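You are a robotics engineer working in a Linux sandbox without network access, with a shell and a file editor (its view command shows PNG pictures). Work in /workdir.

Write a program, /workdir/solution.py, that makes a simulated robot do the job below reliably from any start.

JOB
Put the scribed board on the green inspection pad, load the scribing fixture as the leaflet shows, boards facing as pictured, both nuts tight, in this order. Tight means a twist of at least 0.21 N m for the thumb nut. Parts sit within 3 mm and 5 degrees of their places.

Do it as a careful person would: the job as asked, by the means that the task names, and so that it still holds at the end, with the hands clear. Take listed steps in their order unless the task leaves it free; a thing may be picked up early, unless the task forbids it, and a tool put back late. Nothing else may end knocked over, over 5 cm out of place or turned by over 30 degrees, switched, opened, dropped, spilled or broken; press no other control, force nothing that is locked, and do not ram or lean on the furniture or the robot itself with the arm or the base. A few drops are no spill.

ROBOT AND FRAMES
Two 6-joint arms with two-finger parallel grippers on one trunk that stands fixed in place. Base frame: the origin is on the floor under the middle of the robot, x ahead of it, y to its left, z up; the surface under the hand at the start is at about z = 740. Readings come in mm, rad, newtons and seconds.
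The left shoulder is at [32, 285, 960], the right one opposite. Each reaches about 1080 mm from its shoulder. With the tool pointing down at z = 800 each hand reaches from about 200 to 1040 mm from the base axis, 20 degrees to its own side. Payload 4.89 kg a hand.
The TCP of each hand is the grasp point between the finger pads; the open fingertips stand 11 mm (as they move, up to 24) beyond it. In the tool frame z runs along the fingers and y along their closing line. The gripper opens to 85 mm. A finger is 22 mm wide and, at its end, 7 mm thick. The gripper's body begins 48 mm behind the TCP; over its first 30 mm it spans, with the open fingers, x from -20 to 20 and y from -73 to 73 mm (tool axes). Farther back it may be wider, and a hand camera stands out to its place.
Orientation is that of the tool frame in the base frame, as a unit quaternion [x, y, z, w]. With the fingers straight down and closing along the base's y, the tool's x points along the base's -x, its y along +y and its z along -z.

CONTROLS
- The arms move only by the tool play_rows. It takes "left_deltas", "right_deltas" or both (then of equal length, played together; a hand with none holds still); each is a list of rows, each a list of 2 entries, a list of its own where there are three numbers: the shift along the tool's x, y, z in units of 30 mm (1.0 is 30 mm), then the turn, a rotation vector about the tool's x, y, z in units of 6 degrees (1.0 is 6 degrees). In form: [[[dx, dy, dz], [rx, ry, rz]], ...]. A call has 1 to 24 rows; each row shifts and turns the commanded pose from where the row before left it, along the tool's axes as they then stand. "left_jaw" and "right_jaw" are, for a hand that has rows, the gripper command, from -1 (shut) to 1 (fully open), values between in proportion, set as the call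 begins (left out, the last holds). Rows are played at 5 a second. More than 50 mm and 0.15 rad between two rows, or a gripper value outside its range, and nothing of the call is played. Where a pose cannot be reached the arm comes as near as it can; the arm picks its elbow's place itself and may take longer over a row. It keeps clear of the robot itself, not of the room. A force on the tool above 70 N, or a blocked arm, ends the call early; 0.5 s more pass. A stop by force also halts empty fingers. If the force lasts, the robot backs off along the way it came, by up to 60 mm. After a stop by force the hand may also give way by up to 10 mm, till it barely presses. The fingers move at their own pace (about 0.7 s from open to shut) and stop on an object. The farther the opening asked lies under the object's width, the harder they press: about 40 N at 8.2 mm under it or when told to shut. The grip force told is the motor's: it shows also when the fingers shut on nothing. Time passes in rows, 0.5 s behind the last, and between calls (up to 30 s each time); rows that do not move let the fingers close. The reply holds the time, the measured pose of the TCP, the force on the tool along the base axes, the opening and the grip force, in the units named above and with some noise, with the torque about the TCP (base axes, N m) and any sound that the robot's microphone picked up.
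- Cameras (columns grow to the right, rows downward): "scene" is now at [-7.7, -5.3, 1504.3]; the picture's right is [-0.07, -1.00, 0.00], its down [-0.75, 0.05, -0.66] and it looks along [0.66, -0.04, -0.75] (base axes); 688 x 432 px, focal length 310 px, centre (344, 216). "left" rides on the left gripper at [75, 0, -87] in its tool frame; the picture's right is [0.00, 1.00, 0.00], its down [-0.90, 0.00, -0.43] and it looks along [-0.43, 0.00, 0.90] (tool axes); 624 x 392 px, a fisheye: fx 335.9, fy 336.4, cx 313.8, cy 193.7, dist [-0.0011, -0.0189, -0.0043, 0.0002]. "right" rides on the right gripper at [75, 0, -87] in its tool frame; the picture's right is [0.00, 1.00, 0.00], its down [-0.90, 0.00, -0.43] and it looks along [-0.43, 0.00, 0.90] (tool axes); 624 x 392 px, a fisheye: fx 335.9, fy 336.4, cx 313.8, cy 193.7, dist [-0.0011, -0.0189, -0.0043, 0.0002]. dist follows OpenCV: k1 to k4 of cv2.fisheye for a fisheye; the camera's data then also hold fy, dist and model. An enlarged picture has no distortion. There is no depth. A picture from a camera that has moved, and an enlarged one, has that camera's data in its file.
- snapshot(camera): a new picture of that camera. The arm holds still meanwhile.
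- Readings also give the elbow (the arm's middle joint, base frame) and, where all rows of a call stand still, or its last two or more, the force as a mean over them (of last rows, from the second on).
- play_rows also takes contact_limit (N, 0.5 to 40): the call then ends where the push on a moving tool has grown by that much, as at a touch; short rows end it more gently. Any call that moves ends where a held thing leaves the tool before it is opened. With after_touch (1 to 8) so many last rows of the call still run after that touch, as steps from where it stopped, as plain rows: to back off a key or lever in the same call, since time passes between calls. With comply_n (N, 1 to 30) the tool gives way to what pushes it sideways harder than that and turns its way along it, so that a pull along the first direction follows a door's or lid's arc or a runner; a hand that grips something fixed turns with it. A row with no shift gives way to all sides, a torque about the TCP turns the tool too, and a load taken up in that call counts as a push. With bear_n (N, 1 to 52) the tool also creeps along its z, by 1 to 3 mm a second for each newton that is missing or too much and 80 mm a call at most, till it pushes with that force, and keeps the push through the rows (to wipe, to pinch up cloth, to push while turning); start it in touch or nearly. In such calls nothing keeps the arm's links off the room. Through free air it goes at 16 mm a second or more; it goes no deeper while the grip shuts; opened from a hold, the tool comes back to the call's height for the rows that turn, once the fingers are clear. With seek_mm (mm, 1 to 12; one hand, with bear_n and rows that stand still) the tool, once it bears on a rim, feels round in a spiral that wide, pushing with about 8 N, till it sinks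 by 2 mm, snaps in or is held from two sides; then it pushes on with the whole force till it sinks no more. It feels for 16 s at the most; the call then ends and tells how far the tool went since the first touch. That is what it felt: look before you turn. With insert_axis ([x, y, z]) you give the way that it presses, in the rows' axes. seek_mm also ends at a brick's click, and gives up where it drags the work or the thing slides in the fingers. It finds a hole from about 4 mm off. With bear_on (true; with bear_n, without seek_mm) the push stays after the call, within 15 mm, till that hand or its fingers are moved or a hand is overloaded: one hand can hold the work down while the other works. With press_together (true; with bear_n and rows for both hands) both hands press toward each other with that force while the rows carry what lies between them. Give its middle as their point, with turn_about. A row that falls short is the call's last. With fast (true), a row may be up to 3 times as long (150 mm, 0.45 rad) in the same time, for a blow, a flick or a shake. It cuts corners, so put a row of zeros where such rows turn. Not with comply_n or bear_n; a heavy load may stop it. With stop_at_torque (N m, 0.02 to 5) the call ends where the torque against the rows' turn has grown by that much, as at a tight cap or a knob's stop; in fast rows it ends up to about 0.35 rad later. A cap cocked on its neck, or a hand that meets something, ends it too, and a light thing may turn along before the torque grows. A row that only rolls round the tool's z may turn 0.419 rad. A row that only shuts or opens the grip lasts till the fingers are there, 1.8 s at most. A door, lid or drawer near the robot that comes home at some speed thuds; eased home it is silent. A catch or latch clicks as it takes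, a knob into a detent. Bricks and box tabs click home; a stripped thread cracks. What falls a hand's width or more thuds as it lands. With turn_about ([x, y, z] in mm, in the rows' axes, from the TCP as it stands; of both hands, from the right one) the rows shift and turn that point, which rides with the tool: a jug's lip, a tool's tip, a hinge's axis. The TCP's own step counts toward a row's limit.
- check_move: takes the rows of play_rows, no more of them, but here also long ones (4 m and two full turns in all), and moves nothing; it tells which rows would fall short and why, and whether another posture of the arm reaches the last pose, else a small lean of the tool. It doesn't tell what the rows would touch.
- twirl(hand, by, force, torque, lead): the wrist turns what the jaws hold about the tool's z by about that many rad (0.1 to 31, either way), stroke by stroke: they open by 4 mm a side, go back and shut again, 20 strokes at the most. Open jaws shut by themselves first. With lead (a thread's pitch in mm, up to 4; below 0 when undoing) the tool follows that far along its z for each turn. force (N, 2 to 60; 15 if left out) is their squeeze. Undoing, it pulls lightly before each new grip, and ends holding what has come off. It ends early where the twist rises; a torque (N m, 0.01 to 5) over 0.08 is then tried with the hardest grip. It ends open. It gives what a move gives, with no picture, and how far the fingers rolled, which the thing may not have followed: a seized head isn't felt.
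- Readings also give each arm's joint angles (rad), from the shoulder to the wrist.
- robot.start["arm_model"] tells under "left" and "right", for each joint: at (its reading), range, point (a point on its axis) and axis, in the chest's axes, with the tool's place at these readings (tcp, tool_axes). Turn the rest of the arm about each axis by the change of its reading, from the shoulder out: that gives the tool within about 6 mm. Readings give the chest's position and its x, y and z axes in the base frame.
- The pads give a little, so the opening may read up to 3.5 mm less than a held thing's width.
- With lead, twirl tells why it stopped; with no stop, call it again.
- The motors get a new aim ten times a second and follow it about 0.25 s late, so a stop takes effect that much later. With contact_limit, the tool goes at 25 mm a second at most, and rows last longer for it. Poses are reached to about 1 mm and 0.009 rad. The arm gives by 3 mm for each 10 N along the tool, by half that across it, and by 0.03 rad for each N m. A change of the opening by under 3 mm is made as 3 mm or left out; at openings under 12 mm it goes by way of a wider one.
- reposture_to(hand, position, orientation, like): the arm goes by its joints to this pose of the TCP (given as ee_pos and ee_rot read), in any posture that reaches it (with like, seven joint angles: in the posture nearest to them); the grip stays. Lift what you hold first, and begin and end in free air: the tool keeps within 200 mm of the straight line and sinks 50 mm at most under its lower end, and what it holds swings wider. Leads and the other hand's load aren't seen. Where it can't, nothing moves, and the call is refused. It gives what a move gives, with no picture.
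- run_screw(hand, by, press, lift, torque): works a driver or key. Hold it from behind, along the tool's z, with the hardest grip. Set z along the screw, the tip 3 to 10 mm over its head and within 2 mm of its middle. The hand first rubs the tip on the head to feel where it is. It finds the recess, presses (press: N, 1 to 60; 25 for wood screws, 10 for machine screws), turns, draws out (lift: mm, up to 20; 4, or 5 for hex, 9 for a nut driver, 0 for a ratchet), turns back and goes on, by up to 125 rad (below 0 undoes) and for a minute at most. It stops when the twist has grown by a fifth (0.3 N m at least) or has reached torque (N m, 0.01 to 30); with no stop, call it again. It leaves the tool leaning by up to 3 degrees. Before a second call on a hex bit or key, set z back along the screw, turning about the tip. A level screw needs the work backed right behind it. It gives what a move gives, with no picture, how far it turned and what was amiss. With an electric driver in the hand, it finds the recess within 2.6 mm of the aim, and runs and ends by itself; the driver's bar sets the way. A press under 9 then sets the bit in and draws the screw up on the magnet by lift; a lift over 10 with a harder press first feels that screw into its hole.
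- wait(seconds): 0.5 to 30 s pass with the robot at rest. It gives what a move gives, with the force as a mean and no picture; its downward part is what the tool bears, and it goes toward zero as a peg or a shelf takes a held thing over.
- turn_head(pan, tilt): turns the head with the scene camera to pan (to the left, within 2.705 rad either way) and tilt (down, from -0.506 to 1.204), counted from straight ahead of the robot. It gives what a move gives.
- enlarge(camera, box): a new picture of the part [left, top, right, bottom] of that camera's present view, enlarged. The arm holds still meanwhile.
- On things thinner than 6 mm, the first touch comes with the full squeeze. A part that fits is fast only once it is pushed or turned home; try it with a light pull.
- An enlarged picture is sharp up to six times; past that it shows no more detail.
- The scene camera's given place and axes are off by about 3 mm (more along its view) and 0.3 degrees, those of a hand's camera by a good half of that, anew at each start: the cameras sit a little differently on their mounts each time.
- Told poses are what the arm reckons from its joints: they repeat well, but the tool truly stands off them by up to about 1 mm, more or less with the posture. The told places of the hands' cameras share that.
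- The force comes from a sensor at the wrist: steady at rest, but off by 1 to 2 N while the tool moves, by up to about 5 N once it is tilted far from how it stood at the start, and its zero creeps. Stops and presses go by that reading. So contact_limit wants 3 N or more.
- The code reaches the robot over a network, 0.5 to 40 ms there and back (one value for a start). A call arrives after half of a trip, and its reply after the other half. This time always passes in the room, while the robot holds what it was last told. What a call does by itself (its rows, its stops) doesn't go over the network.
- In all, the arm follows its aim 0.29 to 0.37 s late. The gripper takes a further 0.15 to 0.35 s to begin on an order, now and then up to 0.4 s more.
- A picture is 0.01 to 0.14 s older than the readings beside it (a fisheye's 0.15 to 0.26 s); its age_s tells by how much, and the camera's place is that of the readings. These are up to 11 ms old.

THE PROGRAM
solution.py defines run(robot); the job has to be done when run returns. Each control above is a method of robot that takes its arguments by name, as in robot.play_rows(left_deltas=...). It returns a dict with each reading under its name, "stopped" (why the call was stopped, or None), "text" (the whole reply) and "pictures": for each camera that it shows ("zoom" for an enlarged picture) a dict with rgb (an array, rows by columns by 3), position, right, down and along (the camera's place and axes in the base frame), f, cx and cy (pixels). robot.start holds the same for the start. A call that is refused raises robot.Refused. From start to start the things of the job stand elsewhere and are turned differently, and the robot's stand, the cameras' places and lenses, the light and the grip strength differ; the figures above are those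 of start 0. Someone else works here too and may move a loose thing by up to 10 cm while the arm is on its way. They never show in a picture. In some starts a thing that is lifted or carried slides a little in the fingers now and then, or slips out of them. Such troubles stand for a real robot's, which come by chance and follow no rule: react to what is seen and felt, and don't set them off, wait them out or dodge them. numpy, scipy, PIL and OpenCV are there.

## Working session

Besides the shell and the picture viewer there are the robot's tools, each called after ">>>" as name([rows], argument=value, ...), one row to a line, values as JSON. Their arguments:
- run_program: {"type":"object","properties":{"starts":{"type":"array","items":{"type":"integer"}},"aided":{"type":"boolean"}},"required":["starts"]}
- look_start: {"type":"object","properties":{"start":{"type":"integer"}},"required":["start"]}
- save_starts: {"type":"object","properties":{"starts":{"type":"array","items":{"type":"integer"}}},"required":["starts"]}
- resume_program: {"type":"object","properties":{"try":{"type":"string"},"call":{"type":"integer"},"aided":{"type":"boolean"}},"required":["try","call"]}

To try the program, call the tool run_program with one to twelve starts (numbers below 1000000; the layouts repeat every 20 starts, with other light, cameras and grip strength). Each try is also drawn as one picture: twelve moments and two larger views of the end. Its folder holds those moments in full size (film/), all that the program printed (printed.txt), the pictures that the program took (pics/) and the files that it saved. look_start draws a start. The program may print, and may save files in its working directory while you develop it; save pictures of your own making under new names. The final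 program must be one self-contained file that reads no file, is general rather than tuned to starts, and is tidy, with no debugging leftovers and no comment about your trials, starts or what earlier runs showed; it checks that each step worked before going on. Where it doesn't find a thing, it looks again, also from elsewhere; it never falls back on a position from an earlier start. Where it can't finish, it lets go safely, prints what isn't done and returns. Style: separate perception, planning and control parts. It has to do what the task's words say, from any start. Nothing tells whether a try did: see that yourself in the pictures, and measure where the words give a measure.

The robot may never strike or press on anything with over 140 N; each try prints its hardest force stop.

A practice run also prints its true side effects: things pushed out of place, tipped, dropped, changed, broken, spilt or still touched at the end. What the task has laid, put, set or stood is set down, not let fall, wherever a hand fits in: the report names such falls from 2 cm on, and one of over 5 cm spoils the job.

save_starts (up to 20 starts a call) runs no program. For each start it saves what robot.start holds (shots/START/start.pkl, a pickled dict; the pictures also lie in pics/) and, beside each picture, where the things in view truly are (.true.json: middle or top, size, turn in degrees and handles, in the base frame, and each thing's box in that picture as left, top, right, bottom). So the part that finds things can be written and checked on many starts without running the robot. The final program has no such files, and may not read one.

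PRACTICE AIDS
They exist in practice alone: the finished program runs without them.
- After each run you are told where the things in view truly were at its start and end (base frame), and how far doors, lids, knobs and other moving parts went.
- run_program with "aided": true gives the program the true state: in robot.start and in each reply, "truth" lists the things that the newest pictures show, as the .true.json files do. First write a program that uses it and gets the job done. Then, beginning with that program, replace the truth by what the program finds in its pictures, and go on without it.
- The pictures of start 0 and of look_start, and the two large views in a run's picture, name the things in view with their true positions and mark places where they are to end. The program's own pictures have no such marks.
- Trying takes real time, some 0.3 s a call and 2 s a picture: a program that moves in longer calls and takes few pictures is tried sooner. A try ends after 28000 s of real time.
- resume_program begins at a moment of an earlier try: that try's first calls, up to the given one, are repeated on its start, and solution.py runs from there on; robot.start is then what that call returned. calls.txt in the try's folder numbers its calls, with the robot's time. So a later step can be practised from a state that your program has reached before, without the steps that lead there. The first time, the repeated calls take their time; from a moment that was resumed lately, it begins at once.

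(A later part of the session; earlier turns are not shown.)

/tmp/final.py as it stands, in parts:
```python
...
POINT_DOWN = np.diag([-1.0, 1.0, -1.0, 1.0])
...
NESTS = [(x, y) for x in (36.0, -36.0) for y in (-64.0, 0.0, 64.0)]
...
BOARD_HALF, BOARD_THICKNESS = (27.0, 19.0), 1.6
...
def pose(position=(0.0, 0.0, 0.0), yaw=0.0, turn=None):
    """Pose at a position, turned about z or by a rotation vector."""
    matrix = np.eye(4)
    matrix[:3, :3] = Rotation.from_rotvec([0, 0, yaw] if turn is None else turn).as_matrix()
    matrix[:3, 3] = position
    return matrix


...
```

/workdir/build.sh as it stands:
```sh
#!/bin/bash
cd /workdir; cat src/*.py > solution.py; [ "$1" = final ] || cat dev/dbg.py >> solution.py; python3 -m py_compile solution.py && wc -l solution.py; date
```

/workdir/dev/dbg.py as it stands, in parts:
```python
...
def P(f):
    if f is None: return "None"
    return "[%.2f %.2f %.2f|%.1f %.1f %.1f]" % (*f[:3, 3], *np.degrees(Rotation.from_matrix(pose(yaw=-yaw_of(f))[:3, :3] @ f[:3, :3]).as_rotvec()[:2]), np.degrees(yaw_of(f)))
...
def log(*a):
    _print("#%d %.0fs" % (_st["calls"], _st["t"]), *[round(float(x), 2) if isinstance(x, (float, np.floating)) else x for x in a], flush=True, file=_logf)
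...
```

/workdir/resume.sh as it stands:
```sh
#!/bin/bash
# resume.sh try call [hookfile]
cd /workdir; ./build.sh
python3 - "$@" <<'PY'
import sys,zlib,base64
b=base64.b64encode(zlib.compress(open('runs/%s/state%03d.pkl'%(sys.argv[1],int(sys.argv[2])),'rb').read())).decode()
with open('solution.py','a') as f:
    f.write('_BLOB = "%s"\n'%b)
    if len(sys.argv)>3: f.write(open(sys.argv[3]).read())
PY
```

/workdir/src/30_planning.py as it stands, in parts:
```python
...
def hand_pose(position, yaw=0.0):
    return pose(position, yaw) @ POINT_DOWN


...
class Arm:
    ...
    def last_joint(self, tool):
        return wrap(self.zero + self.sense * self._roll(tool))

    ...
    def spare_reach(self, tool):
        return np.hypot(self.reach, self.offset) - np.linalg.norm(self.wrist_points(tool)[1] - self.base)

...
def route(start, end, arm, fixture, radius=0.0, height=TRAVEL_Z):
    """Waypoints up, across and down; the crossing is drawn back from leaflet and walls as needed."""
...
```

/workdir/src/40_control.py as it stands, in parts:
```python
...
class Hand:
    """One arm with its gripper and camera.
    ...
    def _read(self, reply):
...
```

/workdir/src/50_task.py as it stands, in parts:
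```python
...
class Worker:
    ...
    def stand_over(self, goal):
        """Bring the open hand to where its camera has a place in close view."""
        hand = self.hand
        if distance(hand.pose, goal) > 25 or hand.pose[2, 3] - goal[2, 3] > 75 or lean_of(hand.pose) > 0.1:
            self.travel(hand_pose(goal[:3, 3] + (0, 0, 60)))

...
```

```bash
cd /workdir && sed -n '/#2[23][0-9] /,$p' runs/041_start2/log.txt | cut -c1-260 | grep -v checkpoint | grep -v "recognise nut\|recognise holder\|recognise mask" | head -130
```

```text
#223 306s recognise board [578. 324.] 120.0 ['[577.69 324.33 760.46|-0.1 0.5 -29.9] 1.00', '[606.46 232.56 760.01|0.1 0.3 -34.0] 1.00', '[639.25 287.35 760.23|0.2 -0.2 147.0] 1.00', '[671.96 342.07 760.45|-0.2 0.4 -28.9] 1.00'] cpu 0.53
#223 306s grasp copper board [577.69 324.33 760.46|0.0 0.0 -29.9] -> [577.69 324.33 774.61|0.0 0.0 -29.9] dz 14.15 [38.0, 50.0, 0.0] ov -0.0 cpu 0.06
#227 311s measure board [578.28 324.18 759.63|0.0 -0.1 -30.0] rel [0.59 0.17 -0.82|0.0 -0.1 -0.0] [1.0] tool [0.80 0.78 -35.17|0.0 -0.1 -0.3] open 50.4
#229 314s feel False [-0.98 -0.08 -0.19] [ 0.7  0.9 -0.1]
#233 318s measure board [578.27 324.15 778.39|-0.9 -0.0 -29.6] rel [0.14 -0.07 0.46|-0.9 -0.0 0.4] [1.0] tool [0.69 0.34 -13.81|-0.9 -0.0 0.1] open 37.9
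#235 322s DROPPED [694.10 170.78 804.20|-0.2 -0.2 -9.7]
#235 322s PRINT Trying again: forced drop of copper board
#241 329s measure board None rel None [0.0, 0.11] tool None open 52.8
#247 335s recognise board [694. 171.] 120.0 ['[639.70 287.30 759.63|-0.2 0.1 146.9] 1.00', '[606.76 232.39 759.41|0.1 0.9 -33.9] 1.00', '[675.44 195.19 741.06|0.4 0.2 -12.7] 1.00', '[771.01 48.63 764.19|-4.4 -13.0 97.3] 0.38'] cpu 2.69
#247 335s grasp copper board [675.44 195.19 741.06|0.0 0.0 -12.7] -> [677.53 204.41 762.58|0.0 25.0 -102.7] dz 21.51 [54.0, 60.0, 1.0] ov 0.34 cpu 0.99
#251 345s measure board [675.60 195.11 741.65|-0.1 -0.0 -12.8] rel [0.18 -0.04 0.59|-0.1 -0.0 -0.0] [1.0] tool [23.01 0.20 -27.42|-24.9 -0.0 90.1] open 60.3
#253 348s feel False [ 0.2  -0.03  0.03] [-0.9 -0.1 -0.6]
#254 350s feel True [ 0.3  -0.53  6.53] [-0.8 -0.8 -1. ]
#256 352s PRINT Trying again: the copper board is not between the fingers
#262 362s measure board None rel None [0.0, 0.11] tool None open 60.3
#268 367s recognise board [640. 287.] 120.0 ['[607.11 231.85 758.95|-0.1 -0.2 -34.0] 1.00', '[673.01 341.89 759.47|0.2 0.2 -28.9] 1.00', '[640.07 286.91 759.22|-0.3 0.2 147.0] 1.00', '[675.94 194.49 740.50|-0.0 -0.2 -12.7] 1.00'] cpu 0.49
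#268 367s grasp copper board [640.07 286.91 759.22|0.0 0.0 147.0] -> [640.07 286.91 773.38|0.0 0.0 147.0] dz 14.15 [38.0, 50.0, 0.0] ov -0.0 cpu 0.11
#272 376s measure board [639.99 287.37 759.64|-0.1 -0.1 147.0] rel [0.32 -0.34 0.41|-0.1 -0.1 0.0] [1.0] tool [0.22 -0.83 -33.66|-0.2 -0.0 -0.1] open 50.4
#275 380s feel False [0.11 0.33 0.01] [0.6 0.1 0.8]
#279 384s measure board [640.33 287.61 778.58|-0.9 -0.1 147.2] rel [-0.38 -0.42 0.44|-0.9 -0.1 0.2] [0.99] tool [-0.48 -0.11 -13.82|-1.1 -0.1 0.1] open 37.9
#281 390s measure board [751.63 94.21 780.28|-0.1 -0.1 -0.1] rel [0.39 0.04 -0.20|-0.1 0.1 -0.0] [1.0] tool [-0.09 -0.07 -14.02|-1.2 0.0 0.1] open 37.9
#284 394s feel True [0.45 0.36 1.34] [-0.1 -0.4  0.8]
#286 395s measure board [751.70 94.51 766.02|-0.1 0.4 -0.1] rel [-0.12 0.10 0.04|0.0 0.0 -0.0] [1.0] tool [-0.21 0.03 -13.98|-1.2 0.0 0.0] open 37.9
#290 399s measure board [751.44 94.76 765.76|0.0 -0.1 -0.0] rel [0.08 0.69 -0.38|0.0 -0.1 -0.1] [1.0] tool [0.20 -0.22 -44.15|-1.1 -0.5 0.1] open 48.9
#296 406s recognise board [607. 232.] 120.0 ['[606.73 232.24 760.49|-0.3 0.5 -33.9] 1.00', '[672.35 341.63 760.48|-0.2 0.6 -28.7] 1.00', '[675.19 195.14 742.13|0.1 0.2 -12.7] 1.00'] cpu 0.45
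#296 406s grasp copper board [606.73 232.24 760.49|0.0 0.0 -33.9] -> [606.73 232.24 774.64|0.0 0.0 -33.9] dz 14.15 [38.0, 50.0, 0.0] ov -0.0 cpu 0.05
#300 411s measure board [607.15 232.39 760.06|0.0 -0.1 -33.9] rel [0.26 0.36 -0.42|0.0 -0.1 -0.0] [1.0] tool [-0.20 0.47 -35.24|-0.0 -0.3 -0.1] open 50.4
#302 414s feel False [ 0.55 -0.49  0.68] [ 0.1 -0.1  0.2]
#306 418s measure board [606.97 232.72 777.69|0.7 -0.1 -33.8] rel [-0.09 0.33 0.23|0.7 -0.1 0.2] [1.0] tool [-0.80 0.38 -14.61|0.4 -0.2 -0.1] open 37.9
#308 422s measure board [679.97 -33.94 781.04|0.2 -0.1 0.1] rel [-0.01 -0.11 -0.35|0.2 -0.1 0.0] [1.0] tool [-0.80 0.28 -14.96|0.6 -0.2 -0.1] open 37.9
#311 427s feel False [-0.44  0.05  1.27] [0.2 0.6 3.6]
#313 428s measure board [679.43 -33.97 765.91|-0.3 -0.1 0.1] rel [0.36 0.10 -0.03|0.0 -0.0 -0.0] [1.0] tool [-0.44 0.38 -14.99|0.7 -0.3 -0.1] open 37.9
#317 432s measure board [679.48 -33.97 765.85|-0.0 -0.1 0.0] rel [0.10 -0.03 -0.32|-0.0 -0.1 0.0] [1.0] tool [0.11 0.73 -43.75|0.9 -0.7 -0.1] open 48.9
#323 439s recognise board [672. 342.] 120.0 ['[673.35 341.79 757.92|0.6 -0.7 -29.0] 1.00', '[678.74 206.20 739.68|-0.2 -0.6 -12.4] 0.57'] cpu 2.76
#323 439s grasp copper board [673.35 341.79 757.92|0.0 0.0 -29.0] -> [673.35 341.79 772.07|0.0 0.0 -29.0] dz 14.15 [38.0, 50.0, 0.0] ov -0.0 cpu 0.05
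#327 446s measure board [672.81 342.16 759.81|0.0 -0.1 -28.9] rel [-0.65 0.06 1.89|0.0 -0.1 0.1] [1.0] tool [-1.36 -0.50 -33.09|-0.1 0.1 0.1] open 50.4
#330 451s feel False [-0.71 -0.36  0.34] [ 0.3 -0.3 -0.5]
#334 454s measure board [673.26 342.20 777.41|1.0 -0.3 -29.0] rel [0.58 -0.55 0.20|1.0 -0.3 -0.1] [1.0] tool [0.98 0.07 -14.39|0.8 -0.1 0.0] open 37.9
#336 459s measure board [679.27 30.74 782.13|0.1 0.0 0.0] rel [0.14 0.16 0.53|0.4 -0.0 -0.0] [1.0] tool [1.12 0.22 -13.86|1.2 -0.2 0.0] open 37.9
#340 465s feel False [-0.4  -0.34  1.67] [0.9 0.4 3.3]
#342 466s measure board [679.11 29.77 765.92|0.1 -0.1 0.1] rel [0.22 0.13 -0.42|0.0 -0.0 0.0] [1.0] tool [1.34 0.36 -14.27|1.2 -0.2 0.1] open 37.9
#346 470s measure board [679.12 29.63 766.01|-0.0 -0.1 -0.0] rel [-0.25 -0.43 -0.16|-0.0 -0.2 -0.0] [1.0] tool [1.71 1.27 -42.17|1.1 -0.3 -0.0] open 48.9
#352 476s recognise board [675. 195.] 120.0 ['[752.16 94.42 764.93|0.1 0.0 -0.0] 1.00', '[675.99 195.14 741.63|-0.0 0.3 -12.7] 0.96'] cpu 0.44
#352 476s grasp copper board [675.99 195.14 741.63|0.0 0.0 -12.7] -> [677.42 201.45 762.26|0.0 45.0 77.3] dz 20.63 [54.0, 60.0, 1.0] ov 5.09 cpu 0.98
#356 484s measure board [675.66 195.67 741.88|-0.0 0.0 -12.7] rel [-0.44 0.45 0.25|-0.0 0.0 -0.0] [1.0] tool [19.49 0.98 -29.33|44.9 -0.2 -90.1] open 60.3
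#359 488s feel False [-0.78  0.12  0.29] [2.1 2.9 1.6]
#360 489s feel True [-0.78  0.12  7.79] [1.7 3.  2.6]
#362 491s PRINT Trying again: the copper board is not between the fingers
#368 500s measure board None rel None [0.0, 0.0] tool None open 60.8
#374 506s recognise board [676. 195.] 120.0 ['[751.69 94.50 764.79|-0.1 0.2 -0.0] 1.00', '[675.50 195.37 741.32|0.1 -0.2 -12.7] 1.00'] cpu 0.42
#374 506s grasp copper board [675.50 195.37 741.32|0.0 0.0 -12.7] -> [675.82 196.79 762.83|-0.0 25.0 -102.7] dz 21.51 [54.0, 66.0, 1.0] ov 6.02 cpu 1.11
#378 514s measure board [675.55 194.88 741.87|-0.1 0.0 -12.8] rel [0.16 -0.48 0.55|-0.1 0.0 -0.1] [1.0] tool [16.14 0.88 -30.46|-25.1 0.2 90.0] open 66.4
#382 519s feel False [-0.77  0.41  1.22] [-1.1 -0.1  1.8]
#383 520s feel True [-0.57  0.31  9.22] [-2.2 -0.2  0.8]
#383 520s PRINT Trying again: the fingers do not get down to the copper board
#389 530s measure board None rel None [0.0, 0.11] tool None open 77.1
#395 535s recognise board [675. 195.] 120.0 ['[751.90 94.19 764.35|-0.1 0.1 -0.1] 1.00', '[675.49 195.18 741.05|0.1 -0.2 -12.7] 1.00'] cpu 0.38
#395 535s grasp copper board [675.49 195.18 741.05|0.0 0.0 -12.7] -> [674.29 189.86 762.57|-0.0 25.0 77.3] dz 21.51 [54.0, 66.0, 1.0] ov 8.26 cpu 1.13
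#399 543s measure board [675.35 195.31 741.58|0.1 -0.0 -12.7] rel [-0.16 0.10 0.53|0.1 -0.0 0.0] [1.0] tool [19.92 0.69 -29.26|24.9 -0.0 -90.2] open 66.4
#401 546s feel True [ 0.45 -0.3   1.81] [1.1 1.6 1.6]
#402 547s feel True [ 0.55 -0.2   9.81] [0.7 1.8 2. ]
#402 547s PRINT Trying again: the fingers do not get down to the copper board
#408 556s measure board None rel None [0.0, 0.12] tool None open 77.1
#414 561s recognise board [675. 195.] 120.0 ['[752.35 93.90 763.60|-0.2 -0.4 0.0] 1.00', '[675.62 195.28 740.13|0.3 -0.4 -12.7] 1.00'] cpu 0.42
#414 561s grasp copper board [675.62 195.28 741.60|0.0 0.0 -12.7] -> [675.30 193.86 763.11|0.0 -25.0 -102.7] dz 21.51 [54.0, 66.0, 1.0] ov 9.35 cpu 1.2
#418 570s measure board [675.92 195.32 742.12|-0.2 0.0 -12.7] rel [0.28 0.10 0.52|-0.2 0.0 -0.0] [1.0] tool [-15.92 0.12 -29.96|24.9 -0.2 90.1] open 66.4
#420 573s feel False [ 0.1  -0.1   0.17] [1.4 1.7 1.1]
#421 574s feel True [0.1  0.   8.07] [1.1 1.6 1.5]
#423 576s PRINT Trying again: the copper board is not between the fingers
#429 586s measure board None rel None [0.0, 0.11] tool None open 60.8
#435 591s recognise board [676. 195.] 120.0 ['[751.37 94.64 765.37|0.1 0.4 -0.1] 1.00', '[675.42 195.28 741.77|-0.0 -0.0 -12.7] 1.00'] cpu 0.33
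#435 591s grasp copper board [675.42 195.28 741.77|0.0 0.0 -12.7] -> [674.86 192.79 763.28|0.0 -25.0 77.3] dz 21.51 [54.0, 66.0, 1.0] ov 9.32 cpu 1.04
#439 599s measure board [675.52 195.23 742.25|-0.1 -0.1 -12.8] rel [0.10 -0.03 0.48|-0.1 -0.1 -0.0] [0.81, 0.81] tool [-12.22 -0.16 -32.76|-25.3 -0.3 -89.7] open 66.4
#441 602s feel False [ 0.05 -0.24  0.94] [-1.3  0.1  1.9]
#442 603s feel True [ 0.15 -0.34  9.04] [-1.9 -0.3  0.3]
#442 603s PRINT Trying again: the fingers do not get down to the copper board
#448 612s measure board None rel None [0.0, 0.0] tool None open 77.1
#454 617s recognise board [675. 195.] 120.0 ['[751.30 94.49 764.94|0.2 0.0 -0.0] 1.00', '[675.15 195.20 741.61|-0.0 0.2 -12.7] 1.00'] cpu 0.36
#454 617s grasp copper board [675.15 195.20 741.61|0.0 0.0 -12.7] -> [675.69 197.61 762.24|-0.0 45.0 77.3] dz 20.63 [54.0, 66.0, 1.0] ov 9.58 cpu 1.15
#458 625s measure board [675.30 195.37 741.89|0.0 -0.0 -12.7] rel [0.11 0.20 0.28|0.0 -0.0 0.0] [1.0] tool [23.08 0.14 -25.17|45.2 0.1 -90.2] open 66.4
#461 629s feel True [-0.14  0.32  1.79] [1.5 3.4 2.5]
#462 630s feel True [-0.14  0.42  9.79] [2.  3.3 2.6]
#462 630s PRINT Trying again: the fingers do not get down to the copper board
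#468 639s measure board None rel None [0.0, 0.0] tool None open 77.1
#474 645s recognise board [675. 195.] 120.0 ['[751.30 94.56 765.14|0.1 0.2 -0.0] 1.00', '[675.29 195.25 741.48|0.0 -0.1 -12.8] 1.00'] cpu 0.36
#474 645s grasp copper board [675.29 195.25 741.48|0.0 0.0 -12.8] -> [656.18 199.59 765.26|-0.0 -25.0 -12.8] dz 23.78 [38.0, 44.0, 1.0] ov 8.62 cpu 1.16
#478 651s measure board [675.40 195.20 741.66|0.0 -0.1 -12.8] rel [0.11 -0.03 0.18|0.0 -0.1 -0.0] [1.0] tool [2.43 0.69 -42.17|-0.0 24.7 -0.2] open 44.4
#483 657s feel True [-0.18  0.46  2.96] [1.6 2.4 0.5]
#484 658s feel True [-0.18  0.76 10.56] [2.4 2.5 0.7]
#484 658s PRINT Trying again: the fingers do not get down to the copper board
#490 666s measure board None rel None [0.0, 0.12] tool None open 55.2
#496 671s recognise board [675. 195.] 120.0 ['[752.57 93.90 763.40|-0.3 -0.5 0.0] 1.00', '[675.64 195.37 740.33|0.4 -0.4 -12.7] 1.00'] cpu 0.42
#496 671s grasp copper board [675.64 195.37 741.60|0.0 0.0 -12.7] -> [664.16 197.96 764.00|0.0 45.0 -12.7] dz 22.4 [38.0, 44.0, 1.0] ov 9.65 cpu 1.2
#500 678s measure board [675.84 195.27 742.25|-0.1 0.1 -12.8] rel [0.22 -0.05 0.65|-0.1 0.1 -0.0] [1.0] tool [32.74 0.52 -16.88|0.1 -44.7 0.1] open 44.0
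#502 681s feel True [0.23 0.03 2.26] [-2.5  1.2 -0.7]
#503 682s feel True [ 0.23  0.03 10.26] [-2.4  1.1 -1.1]
#503 682s PRINT Trying again: the fingers do not get down to the copper board
#503 682s PRINT Stopped: the fingers do not get down to the copper board. Not done: six boards in the nests; two pins in the bushes; the mask on the pins; both nuts tight; a last look at the scribed board.
```

View /workdir/runs/041_start2/d374_r0_board.jpg

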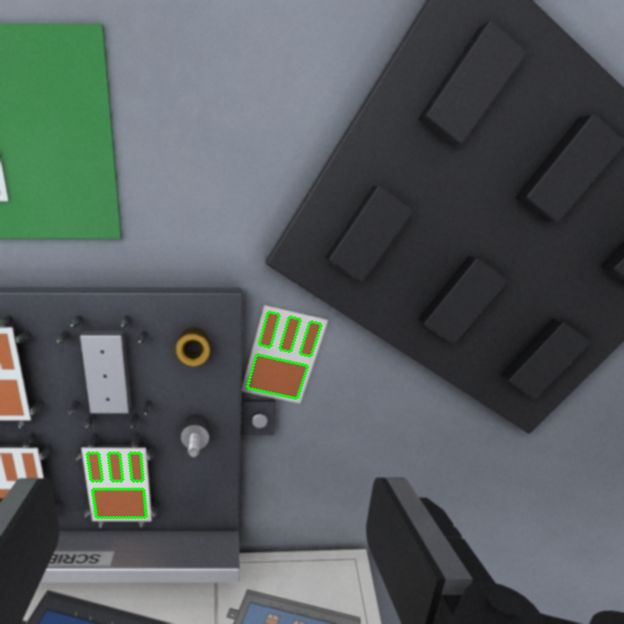

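```bash
cd /workdir && ls runs/041_start2/*.png runs/041_start2/film 2>/dev/null | head -30; ls runs/041_start2/ | grep -v "^d[0-9]\|^state"; ls shots | head -30
```

```text
runs/041_start2/film.png

runs/041_start2/film:
00_0s.png
01_18s.png
02_58s.png
03_81s.png
04_122s.png
05_158s.png
06_223s.png
07_278s.png
08_384s.png
09_475s.png
10_620s.png
11_685s.png
calls.txt
film
film.png
log.txt
pics
printed.txt
solution.py
0
1
10
11
12
13
14
15
16
17
18
19
2
3
4
5
6
7
8
9
```

```bash
cd /workdir && cat runs/041_start4/printed.txt; sed -n '/#1[5-9][0-9] /,$p' runs/041_start4/log.txt | cut -c1-300 | grep -v checkpoint | grep -v "recognise nut\|recognise holder\|recognise mask" | head -110
```

```text
#107 Trying again: forced drop of scribed board
#173 Trying again: forced drop of copper board
#221 Trying again: the left hand did not arrive: out of reach
#245 Trying again: forced drop of copper board
#266 Trying again: the copper board is not between the fingers
#453 Stopped: no copper board can be found. Not done: six boards in the nests; two pins in the bushes; the mask on the pins; both nuts tight; a last look at the scribed board.
#155 224s recognise pad [615. -20.] 120.0 ['[615.26 -19.82 741.70|-0.0 0.0 -0.0] 1.00'] cpu 0.09
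#157 225s measure board [614.68 -20.39 743.19|0.0 -0.2 0.5] rel [-0.58 -0.58 -0.12|0.0 -0.3 0.5] [1.0] tool [-0.74 -0.84 -60.31|-0.2 -0.1 0.6] open 85.2
#161 230s recognise board [758. 259.] 120.0 ['[756.83 255.71 759.78|-0.1 0.1 1.1] 1.00', '[828.89 319.94 759.67|0.3 -0.2 2.1] 1.00', '[828.77 255.91 759.81|0.0 -0.0 178.1] 1.00', '[756.77 319.76 759.57|-0.1 0.1 -176.9] 1.00', '[756.90 191.84 759.95|-0.2 -0.1 177.2] 1.00', '[828.64 191.99 759.84|0.5 
#161 230s grasp copper board [756.83 255.71 759.78|0.0 0.0 1.1] -> [756.83 255.71 773.93|0.0 0.0 1.1] dz 14.15 [38.0, 50.0, 0.0] ov -0.0 cpu 0.05
#165 234s measure board [756.95 255.76 759.01|0.0 -0.2 1.1] rel [0.12 0.04 -0.77|0.0 -0.2 0.0] [1.0] tool [-0.49 0.22 -36.59|-0.2 -0.0 0.1] open 50.0
#167 238s feel False [ 0.25 -0.36  1.24] [0.1 0.  0.1]
#171 242s measure board [756.35 255.50 777.67|-0.4 -0.2 1.0] rel [-0.30 -0.35 0.46|-0.4 -0.2 -0.1] [1.0] tool [-0.61 -0.05 -15.03|-0.6 -0.0 0.0] open 38.0
#173 247s DROPPED [794.22 -27.01 803.67|0.3 -0.1 0.0]
#173 247s PRINT Trying again: forced drop of copper board
#179 254s measure board None rel None [0.0, 0.11] tool None open 52.8
#185 259s recognise board [794. -27.] 120.0 ['[794.43 10.84 764.49|0.2 20.2 0.8] 1.00', '[769.58 10.31 775.02|-0.7 -25.4 -178.7] 0.68', '[818.67 10.48 755.43|3.2 -21.2 178.5] 0.45'] cpu 5.36
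#191 268s recognise board [794.  11.] 18 ['[795.39 10.89 764.12|0.3 19.6 0.8] 0.87'] cpu 4.1
#191 268s grasp copper board [795.39 10.89 764.12|0.3 19.6 0.8] -> [794.78 10.77 788.06|-0.3 5.4 -179.3] dz 23.94 [38.0, 50.0, 1.0] ov -0.0 cpu 0.47
#196 283s measure board [794.69 10.66 764.37|0.2 19.9 0.8] rel [-0.75 -0.22 -0.00|-0.1 0.3 0.0] [1.0] tool [3.92 -0.11 -44.77|-0.1 25.4 179.9] open 50.0
#199 287s feel False [ 0.38 -0.46  0.59] [-0.3 -0.3  0.3]
#200 289s feel False [ 0.28 -0.3   1.49] [-0.5  0.3  2.1]
#204 293s measure board [794.81 10.08 779.74|-0.3 20.1 0.6] rel [-0.40 -0.37 0.57|-0.4 0.2 -0.3] [1.0] tool [1.84 -0.05 -22.59|-0.4 25.1 179.9] open 38.0
#206 296s measure board [801.91 -84.55 780.53|-0.3 0.2 -0.3] rel [-0.15 -0.28 -0.31|-0.2 0.1 -0.0] [1.0] tool [2.11 0.23 -22.80|-0.6 25.1 179.9] open 38.0
#208 300s feel True [ 0.28 -0.73  1.48] [-0.5 -1.2  0. ]
#210 301s measure board [801.73 -84.31 765.97|-0.3 -1.0 -0.3] rel [0.12 0.33 0.24|-0.0 -1.1 -0.0] [1.0] tool [1.90 -0.10 -22.64|-0.6 24.0 179.9] open 38.0
#215 310s MISS left [-5.12  4.47  0.11] [801.42 -83.77 825.69|-0.0 0.0 -0.0]
#217 311s measure board [801.90 -84.02 765.40|-0.1 -0.1 0.0] rel [0.48 -0.26 -0.29|-0.1 -0.0 0.1] [1.0] tool [16.17 0.41 -58.53|-10.8 2.1 79.8] open 49.2
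#220 314s MISS left [ -12.49 -361.24  -58.1 ] [818.89 279.94 910.00|0.0 0.0 -0.0]
#221 315s PRINT Trying again: the left hand did not arrive: out of reach
#225 320s MISS left [-1.8  1.4 -7.6] [806.20 -81.20 881.50|4.4 9.6 -79.6]
#227 323s measure board None rel None [0.0, 0.11] tool None open 85.2
#231 328s recognise board [829. 320.] 120.0 ['[828.00 319.77 761.09|0.1 0.8 2.1] 1.00', '[828.07 256.30 761.32|-0.8 -0.6 178.1] 1.00', '[756.58 319.61 760.92|0.3 0.0 -176.9] 1.00', '[756.89 192.67 761.06|-0.6 -0.2 177.1] 1.00', '[828.16 192.97 761.32|0.7 0.9 -3.2] 1.00'] cpu 5.23
#231 328s grasp copper board [828.00 319.77 761.09|0.0 0.0 2.1] -> [828.00 319.77 775.24|0.0 0.0 2.1] dz 14.15 [38.0, 44.0, 0.0] ov -0.0 cpu 0.06
#235 337s measure board [828.31 319.80 759.58|0.0 -0.2 2.1] rel [0.31 0.02 -1.50|0.0 -0.2 0.0] [1.0] tool [-1.82 -0.04 -37.41|0.1 0.1 0.2] open 44.0
#239 343s feel False [-0.11  0.2   0.17] [ 0.4 -0.4  0.5]
#243 347s measure board [828.41 320.09 777.52|0.7 -0.3 2.4] rel [0.31 0.28 -0.07|0.7 -0.3 0.2] [1.0] tool [0.38 0.08 -14.38|0.7 -0.5 -0.0] open 37.6
#245 351s DROPPED [815.22 150.20 800.72|0.4 -0.3 1.0]
#245 351s PRINT Trying again: forced drop of copper board
#251 358s measure board None rel None [0.0, 0.11] tool None open 52.0
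#257 364s recognise board [815. 150.] 120.0 ['[818.43 184.84 760.77|0.1 0.0 -0.9] 1.00', '[757.10 191.77 759.20|-0.3 -0.2 177.2] 1.00', '[828.96 255.99 759.28|-0.2 -0.2 178.2] 1.00', '[837.48 211.50 759.93|0.4 -0.7 88.4] 0.40'] cpu 2.86
#257 364s grasp copper board [818.43 184.84 760.77|0.0 0.0 -0.9] -> [818.43 184.84 774.92|0.0 0.0 -0.9] dz 14.15 [38.0, 50.0, 0.0] ov -0.0 cpu 0.08
#261 372s measure board [818.39 185.04 760.75|0.1 -0.2 -0.9] rel [-0.05 0.20 -0.02|0.1 -0.2 -0.0] [1.0] tool [0.56 -0.06 -34.15|-0.3 -0.3 -0.1] open 50.0
#264 376s feel False [0.21 0.06 0.49] [-0.1  0.6  0.4]
#266 378s PRINT Trying again: the copper board is not between the fingers
#274 389s measure board None rel None [0.0, 0.11] tool None open 84.8
#278 392s recognise board [818. 185.] 120.0 ['[829.13 254.45 758.97|-0.2 -0.0 178.0] 1.00', '[756.95 190.48 758.71|-0.1 -0.1 176.7] 1.00', '[758.03 306.16 759.08|-0.3 0.2 -177.5] 0.56'] cpu 2.65
#278 392s grasp copper board [756.95 190.48 758.71|0.0 0.0 176.7] -> [756.95 190.48 772.86|0.0 0.0 -3.3] dz 14.15 [38.0, 50.0, 0.0] ov -0.0 cpu 0.14
#282 400s measure board [756.74 190.16 759.42|0.0 0.3 176.7] rel [0.19 0.33 0.72|0.0 0.3 -0.0] [1.0] tool [-0.22 0.02 -33.28|-0.1 0.1 -180.0] open 50.0
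#284 403s feel False [ 0.16  0.14 -0.28] [ 0.7 -0.3  0.7]
#288 407s measure board [756.65 190.12 777.46|-0.4 0.2 176.6] rel [0.11 -0.26 0.24|-0.4 0.2 -0.0] [1.0] tool [-0.32 0.23 -13.73|-0.5 -0.1 -179.7] open 38.0
#291 414s measure board [800.73 -19.98 780.92|-0.2 -0.3 -0.1] rel [0.06 0.17 -0.14|-0.1 -0.0 -0.1] [1.0] tool [-0.37 0.06 -13.88|-0.6 -0.1 -179.8] open 38.0
#294 419s feel False [-0.01 -0.06  1.12] [ 0.2 -0.6  0.5]
#296 420s measure board [801.64 -19.70 765.25|0.1 0.0 -0.1] rel [0.19 0.10 -0.07|-0.0 0.0 -0.0] [1.0] tool [-0.56 -0.04 -13.95|-0.6 -0.1 -179.8] open 38.0
#300 424s measure board [801.55 -19.94 765.12|-0.0 0.1 -0.2] rel [0.08 -0.17 -0.58|-0.0 0.2 -0.1] [1.0] tool [-0.64 0.27 -44.08|-0.7 0.0 -179.8] open 48.8
#307 435s recognise board [829. 254.] 120.0 ['[829.56 254.26 758.11|-0.1 0.6 177.9] 1.00', '[757.56 318.64 758.29|-0.7 -0.1 -177.2] 1.00', '[833.41 202.53 780.19|-27.3 -41.6 101.8] 0.33'] cpu 3.03
#307 435s grasp copper board [829.56 254.26 758.11|0.0 0.0 177.9] -> [829.56 254.26 772.27|0.0 0.0 -2.1] dz 14.15 [38.0, 50.0, 0.0] ov -0.0 cpu 0.09
#311 442s measure board [829.02 254.12 759.31|-0.1 0.3 177.9] rel [0.53 0.15 1.19|-0.1 0.3 -0.0] [1.0] tool [-1.71 -0.01 -33.08|-0.3 0.0 -179.9] open 50.0
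#315 448s feel False [-0.22 -0.12  0.04] [ 0.1 -0.2  0.2]
#319 452s measure board [828.94 253.90 776.94|-0.0 0.2 177.9] rel [-0.02 0.12 0.23|-0.0 0.2 -0.0] [1.0] tool [0.18 0.07 -14.06|-0.3 -0.0 180.0] open 38.0
#322 459s measure board [800.61 44.17 780.27|-0.3 -0.0 -0.2] rel [0.29 0.17 -0.56|0.0 0.0 0.1] [1.0] tool [-0.11 -0.10 -14.63|-0.2 -0.0 -180.0] open 38.0
#326 465s feel False [0.2  0.13 0.56] [0.5 0.  0.6]
#328 466s measure board [801.46 44.43 765.31|0.2 0.0 -0.2] rel [-0.22 -0.09 0.54|-0.1 -0.1 0.0] [1.0] tool [0.11 -0.01 -14.09|-0.3 -0.1 -180.0] open 38.0
#332 470s measure board [801.58 44.12 765.27|0.0 0.1 -0.2] rel [0.07 -0.11 -0.44|0.0 0.2 -0.2] [1.0] tool [0.02 -0.46 -44.34|-0.4 0.1 -180.0] open 48.8
#339 481s recognise board [758. 319.] 120.0 ['[757.23 318.09 759.95|-0.1 -0.2 -177.3] 1.00', '[820.16 228.73 787.19|-0.8 1.0 -89.8] 0.31'] cpu 2.63
#339 481s grasp copper board [757.23 318.09 759.95|0.0 0.0 -177.3] -> [757.23 318.09 774.10|0.0 0.0 2.7] dz 14.15 [38.0, 50.0, 0.0] ov -0.0 cpu 0.08
#343 488s measure board [757.40 318.09 759.23|0.0 0.2 -177.3] rel [-0.17 0.01 -0.72|0.0 0.2 0.0] [1.0] tool [0.94 0.31 -33.67|-0.5 0.5 179.9] open 50.0
#346 492s feel False [ 0.3   0.01 -0.08] [ 0.2 -0.3 -0.2]
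#350 496s measure board [757.19 318.34 777.37|0.0 0.2 -177.2] rel [0.29 -0.26 -0.06|0.0 0.2 0.0] [1.0] tool [-0.65 0.27 -14.33|0.0 -0.0 -180.0] open 38.0
#353 503s measure board [730.24 -83.65 779.00|0.3 -0.3 -0.0] rel [0.56 0.43 0.03|-0.1 -0.2 -0.2] [1.0] tool [-1.21 -0.16 -14.30|-0.1 -0.2 179.9] open 38.0
#356 508s feel False [-0.14  0.    1.09] [ 0.3 -0.3 -0.1]
#358 510s measure board [729.25 -83.60 765.41|0.2 0.2 -0.0] rel [0.03 0.06 0.22|-0.0 0.0 0.0] [1.0] tool [-1.24 -0.22 -14.08|-0.1 -0.2 179.9] open 37.6
#362 514s measure board [729.45 -83.79 765.09|0.0 0.1 0.0] rel [0.03 -0.08 -0.51|0.0 0.2 0.1] [1.0] tool [-1.62 0.36 -44.40|-0.3 -0.2 179.9] open 48.8
#369 521s survey [765.59 -19.61 764.26|0.0 -0.1 -0.0] {}
#375 530s recognise board [ 645. -130.] 120.0 ['[729.61 -84.12 765.27|-0.1 -0.1 -0.0] 1.00', '[594.63 -33.32 783.60|-1.2 52.2 56.6] 0.29'] cpu 2.59
#379 537s recognise board [805.  30.] 120.0 ['[801.86 -19.63 764.67|-0.2 -0.1 -0.1] 1.00', '[802.15 -84.13 764.39|-0.1 0.1 0.0] 1.00', '[729.48 -83.71 764.37|-0.1 0.2 -0.1] 1.00', '[801.98 44.63 764.93|0.2 -0.1 -0.2] 1.00'] cpu 0.45
#383 541s recognise board [645.  30.] 120.0 ['[729.28 -84.23 764.45|0.1 -0.2 0.1] 1.00'] cpu 0.33
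#387 544s recognise board [ 485. -130.] 120.0 [] cpu 0.28
#391 548s recognise board [485.  30.] 120.0 ['[593.02 -7.30 769.20|-31.9 40.6 56.8] 0.47'] cpu 2.64
#397 555s recognise board [593.  -8.] 18 ['[607.33 -20.89 742.13|-0.3 -0.0 0.5] 0.32'] cpu 4.31
#401 564s recognise board [805. 190.] 120.0 [] cpu 0.28
#405 567s recognise board [645. 190.] 120.0 [] cpu 0.28
#406 570s MISS left [-1.57  1.74 -2.6 ] [895.47 150.26 910.00|-0.0 0.0 0.0]
#409 571s recognise board [965. 190.] 120.0 [] cpu 0.29
#412 576s MISS left [-1.47  0.84 -3.1 ] [475.47 150.26 910.00|-0.0 0.0 0.0]
#413 576s recognise board [485. 190.] 120.0 [] cpu 0.29
#414 579s MISS left [-1.57  1.34 -3.6 ] [795.47 310.26 910.00|0.0 0.0 -0.0]
#417 581s MISS left [-1.07  1.34 -3.5 ] [795.47 390.26 910.00|0.0 0.0 -0.0]
#418 581s recognise board [805. 350.] 120.0 [] cpu 0.29
#419 583s MISS left [-1.47  1.24 -3.9 ] [635.47 390.26 910.00|-0.0 0.0 0.0]
#422 586s MISS left [-1.47  0.84 -3.1 ] [635.47 310.26 910.00|0.0 0.0 -0.0]
#423 586s recognise board [645. 350.] 120.0 [] cpu 0.28
#424 588s MISS left [-1.07  0.74 -3.3 ] [895.47 310.26 910.00|0.0 0.0 -0.0]
#426 590s MISS left [-2.27  1.44 -3.3 ] [895.47 390.26 910.00|-0.0 0.0 0.0]
#428 590s recognise board [965. 350.] 120.0 [] cpu 0.29
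#429 594s MISS left [-1.97  1.24 -3.5 ] [475.47 390.26 910.00|0.0 0.0 -0.0]
#432 596s MISS left [-1.67  1.04 -3.3 ] [475.47 310.26 910.00|-0.0 0.0 0.0]
#433 596s recognise board [485. 350.] 120.0 [] cpu 0.28
#434 599s MISS left [-1.67  0.54 -3.4 ] [795.47 330.26 910.00|0.0 0.0 -0.0]
#436 602s MISS left [-1.37  0.94 -4.3 ] [795.47 410.26 910.00|-0.0 0.0 0.0]
#438 603s recognise board [805. 510.] 120.0 [] cpu 0.27
#439 606s MISS left [-1.27  0.64 -4.  ] [635.47 420.26 910.00|-0.0 0.0 0.0]
#442 608s MISS left [-0.77  1.54 -3.1 ] [635.47 340.26 910.00|0.0 0.0 -0.0]
#443 608s recognise board [645. 510.] 120.0 [] cpu 0.3
#444 611s MISS left [-1.57  1.64 -3.  ] [895.47 330.26 910.00|0.0 0.0 -0.0]
#446 612s MISS left [-1.37  1.44 -3.2 ] [895.47 410.26 910.00|0.0 0.0 -0.0]
#447 612s recognise board [965. 510.] 120.0 [] cpu 0.3
#448 616s MISS left [-1.77  1.24 -3.7 ] [475.47 440.26 910.00|-0.0 0.0 0.0]
#451 618s MISS left [-1.57  1.24 -3.6 ] [475.47 360.26 910.00|0.0 0.0 -0.0]
#453 619s recognise board [485. 510.] 120.0 [] cpu 0.28
#453 619s PRINT Stopped: no copper board can be found. Not done: six boards in the nests; two pins in the bushes; the mask on the pins; both nuts tight; a last look at the scribed board.
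#454 622s MISS left [-2.1  1.7 -3.8] [440.00 400.00 1100.00|-0.0 0.0 0.0]
```

```bash
cd /workdir && sed -n '205,230p' runs/041_start4/calls.txt | cut -c1-400; ls runs/041_start4/state*
```

```text
205 295.9 s play_rows
206 295.9 s enlarge
207 297.1 s play_rows
208 299.8 s play_rows
209 300.8 s wait
210 300.8 s enlarge
211 302.0 s play_rows
212 303.0 s wait
213 304.7 s play_rows
214 308.0 s play_rows
215 309.7 s play_rows
216 310.7 s wait
217 310.7 s enlarge
218 312.3 s play_rows
219 313.3 s wait
220 314.4 s play_rows
221 315.4 s wait
222 316.4 s wait
223 317.3 s play_rows
224 318.3 s wait
225 319.8 s play_rows
226 323.3 s play_rows
227 323.3 s enlarge
228 326.1 s play_rows
229 326.1 s enlarge
230 327.6 s play_rows
runs/041_start4/state048.pkl
runs/041_start4/state081.pkl
runs/041_start4/state090.pkl
runs/041_start4/state107.pkl
runs/041_start4/state113.pkl
runs/041_start4/state149.pkl
runs/041_start4/state157.pkl
runs/041_start4/state173.pkl
runs/041_start4/state179.pkl
runs/041_start4/state217.pkl
runs/041_start4/state221.pkl
runs/041_start4/state227.pkl
runs/041_start4/state245.pkl
runs/041_start4/state251.pkl
runs/041_start4/state266.pkl
runs/041_start4/state274.pkl
runs/041_start4/state300.pkl
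runs/041_start4/state332.pkl
runs/041_start4/state362.pkl
```

View /workdir/runs/041_start4/film.png

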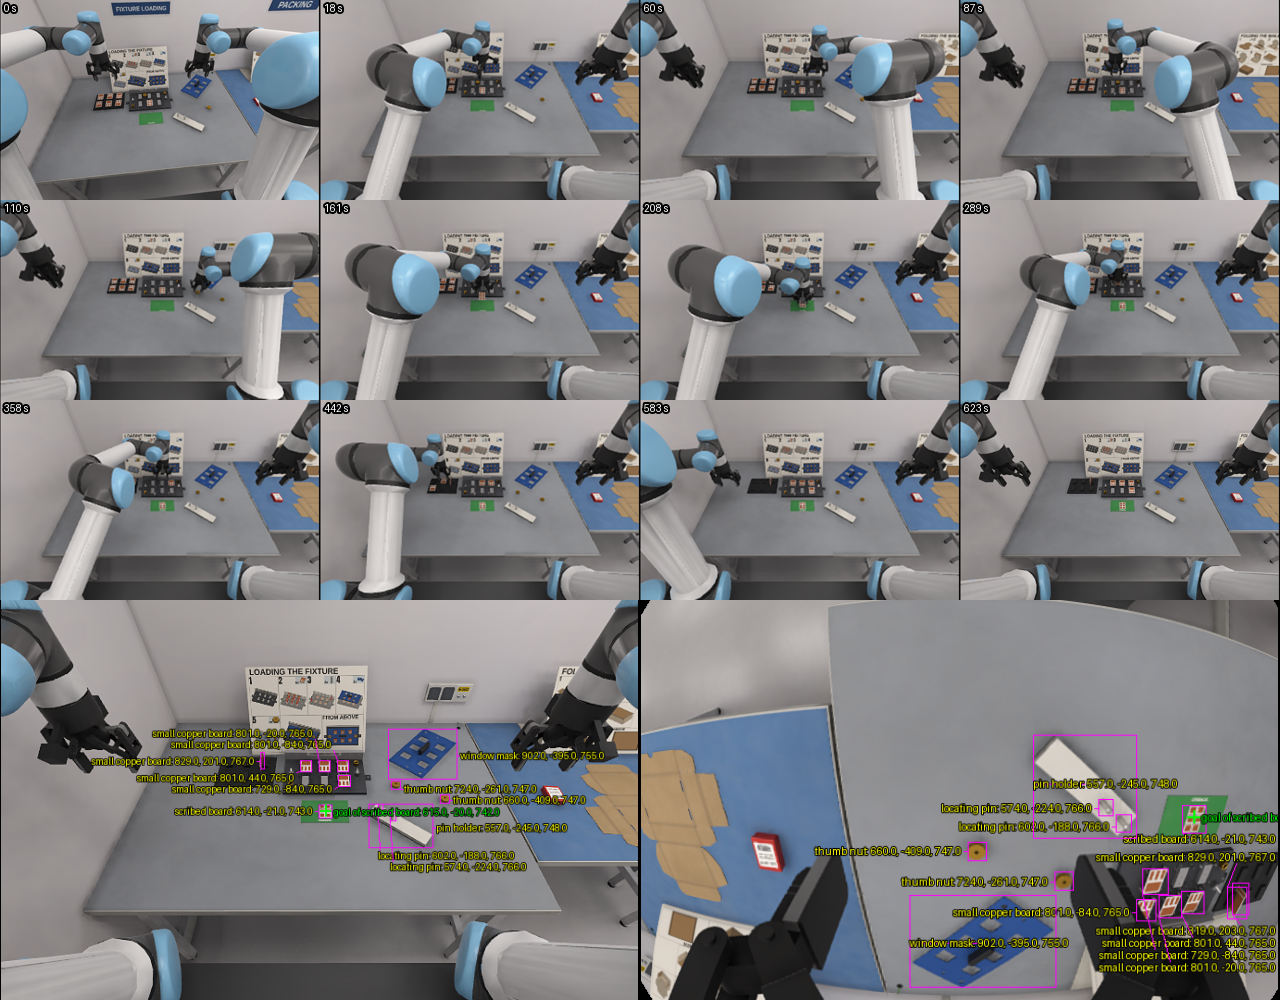

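```bash
cd /workdir && cat > hooks/verbose.py <<'E'
def _HOOK(job):
    read = Hand._read
    def verbose(self, reply):
        lines = [l for l in reply["text"].split("\n") if not l.startswith(("right_", "chest", "head", "left_torque", "left_grasp", "left_wrist", "truth"))]
        log("   ", " | ".join(lines)[:600])
        return read(self, reply)
    Hand._read = verbose
    def steps():
        w = job.left
        w.hand.aim = w.hand.pose
        goal = w.fixture @ pose((*NESTS[0], BOARD_THICKNESS))
        log("at", P(w.hand.pose @ POINT_DOWN), "last joint", w.hand.arm.last_joint(w.hand.pose), w.hand.arm.limit, "goal", P(goal))
        for p in route(w.hand.aim, hand_pose(goal[:3, 3] + (0, 0, 60)), w.hand.arm, w.fixture): log("way", P(p @ POINT_DOWN), w.hand.arm.last_joint(p), w.hand.arm.spare_reach(p))
        w.stand_over(goal)
    job.left.hand._read(job.left.hand.robot.start)
    job.steps = [("x", steps)]
    job.stand_clear = lambda: None
E
./resume.sh 041_start4 179 hooks/verbose.py; grep -n "NESTS =" -A2 src/*.py
```

```text
2173 solution.py
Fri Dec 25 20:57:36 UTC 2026
src/10_geometry.py:38:NESTS = [(x, y) for x in (36.0, -36.0) for y in (-64.0, 0.0, 64.0)]
src/10_geometry.py-39-NEST_HALF = (23.0, 11.0)
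src/10_geometry.py-40-NEST_DOTS = np.array([(x + d, y, 0.0) for x, y in NESTS for d in (-14, 0, 14)])
```

>>> resume_program(try="041_start4", call=213)

```text
start 4: the program ran to its end; ended at 311 s after 3 calls; force stops 0; side effects: none; picture: runs/042_start4/film.png
truly, at the start (base frame, mm): scribed board middle [729.0, -20.0, 765.0], turned -90.0 degrees; green inspection pad top [615.0, -20.0, 742.0], turned 90.0 degrees; small copper board middle [828.0, 320.0, 759.0], turned -88.0 degrees; small copper board middle [829.0, 256.0, 759.0], turned 88.0 degrees; small copper board middle [829.0, 192.0, 759.0], turned -93.0 degrees; small copper board middle [756.0, 319.0, 759.0], turned 93.0 degrees; small copper board middle [757.0, 255.0, 759.0], turned -89.0 degrees; small copper board middle [757.0, 191.0, 759.0], turned 87.0 degrees; window mask middle [902.0, -395.0, 755.0], turned 138.0 degrees; locating pin middle [602.0, -188.0, 766.0], turned 51.0 degrees; locating pin middle [574.0, -224.0, 766.0], turned 51.0 degrees; thumb nut middle [808.0, 10.0, 761.0], turned -78.0 degrees; thumb nut middle [660.0, -409.0, 747.0], turned -147.0 degrees; pin holder middle [557.0, -245.0, 748.0], turned -129.0 degrees; feed plate middle [793.0, 255.0, 749.0], turned -90.0 degrees; leaflet middle [986.0, 39.0, 873.0], turned -88.0 degrees
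truly, at the end (base frame, mm): scribed board middle [614.0, -21.0, 743.0], turned 91.0 degrees; green inspection pad top [615.0, -20.0, 742.0], turned 90.0 degrees; small copper board middle [828.0, 320.0, 759.0], turned -88.0 degrees; small copper board middle [829.0, 256.0, 759.0], turned 88.0 degrees; small copper board middle [829.0, 192.0, 759.0], turned -93.0 degrees; small copper board middle [756.0, 319.0, 759.0], turned 93.0 degrees; small copper board middle [801.0, -84.0, 765.0], turned -90.0 degrees; small copper board middle [757.0, 191.0, 759.0], turned 87.0 degrees; window mask middle [902.0, -395.0, 755.0], turned 138.0 degrees; locating pin middle [602.0, -188.0, 766.0], turned 51.0 degrees; locating pin middle [574.0, -224.0, 766.0], turned 51.0 degrees; thumb nut middle [724.0, -261.0, 747.0], turned -83.0 degrees; thumb nut middle [660.0, -409.0, 747.0], turned -147.0 degrees; leaflet middle [986.0, 39.0, 873.0], turned -88.0 degrees; pin holder middle [557.0, -245.0, 748.0], turned -129.0 degrees; feed plate middle [793.0, 255.0, 749.0], turned -90.0 degrees
```

```bash
cd /workdir && cat runs/042_start4/log.txt | cut -c1-700
```

```text
#179 0s     time_s: 304.7 | left_ee_pos: [793.6, -84.3, 817.4] | left_ee_rot: [0.976, -0.001, 0.216, -0.002] | left_opening: 49.2 | left_joint angles: [0.508, 1.011, 0.0, 1.056, 2.45, 1.78, -2.676] | left_elbow: [371.1, 239.1, 1186.0] | left joints allow a turn about the tool's z of: [0.349, -5.585]
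#179 0s at [793.60 -84.30 817.40|-0.3 25.0 179.9] last joint -2.68 3.05 goal [801.42 -83.77 765.69|0.0 -0.1 -0.0]
#179 0s way [793.60 -84.30 850.00|-0.3 25.0 179.9] -2.68 106.91
#179 0s way [793.60 -84.30 850.00|-0.3 25.0 179.9] -2.68 106.91
#179 0s way [801.42 -83.77 850.00|0.0 0.0 0.0] 0.45 19.43
#179 0s way [801.42 -83.77 850.00|0.0 0.0 0.0] 0.45 19.43
#179 0s way [801.42 -83.77 825.69|0.0 0.0 0.0] 0.45 23.05
#180 308s     time_s: 308.0 | left_ee_pos: [796.1, -83.0, 849.9] | left_ee_rot: [0.763, 0.635, 0.093, -0.075] | left_opening: 49.2 | left_joint angles: [0.511, 1.363, 0.0, 0.093, 1.382, 1.799, -1.234] | left_elbow: [419.0, 211.0, 1047.1] | left hand out of reach, approached as far as the arm can: row 13 (row 13: joint 3 at its end (1 is at the shoulder); short by 3.0 mm and 0.07 rad) | left joints allow a turn about the tool's z of: [1.745, -4.189]
#181 310s     time_s: 309.7 | left_ee_pos: [797.0, -79.1, 825.9] | left_ee_rot: [0.638, 0.765, 0.083, -0.044] | left_opening: 49.2 | left_joint angles: [0.494, 1.278, 0.0, 0.33, 1.552, 1.752, -0.89] | left_elbow: [414.9, 220.9, 1083.0] | left joints allow a turn about the tool's z of: [2.094, -3.84]
#181 310s MISS left [-4.42  4.67  0.21] [801.42 -83.77 825.69|-0.0 0.0 0.0]
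#182 311s     time_s: 310.7 | left_ee_pos: [796.9, -79.1, 825.8] | left_ee_rot: [0.638, 0.765, 0.083, -0.044] | left_mean force: [0.27, -0.24, 0.29] | left_opening: 49.2 | left_joint angles: [0.494, 1.276, 0.0, 0.332, 1.553, 1.752, -0.892] | left_elbow: [414.9, 220.9, 1083.0]
```

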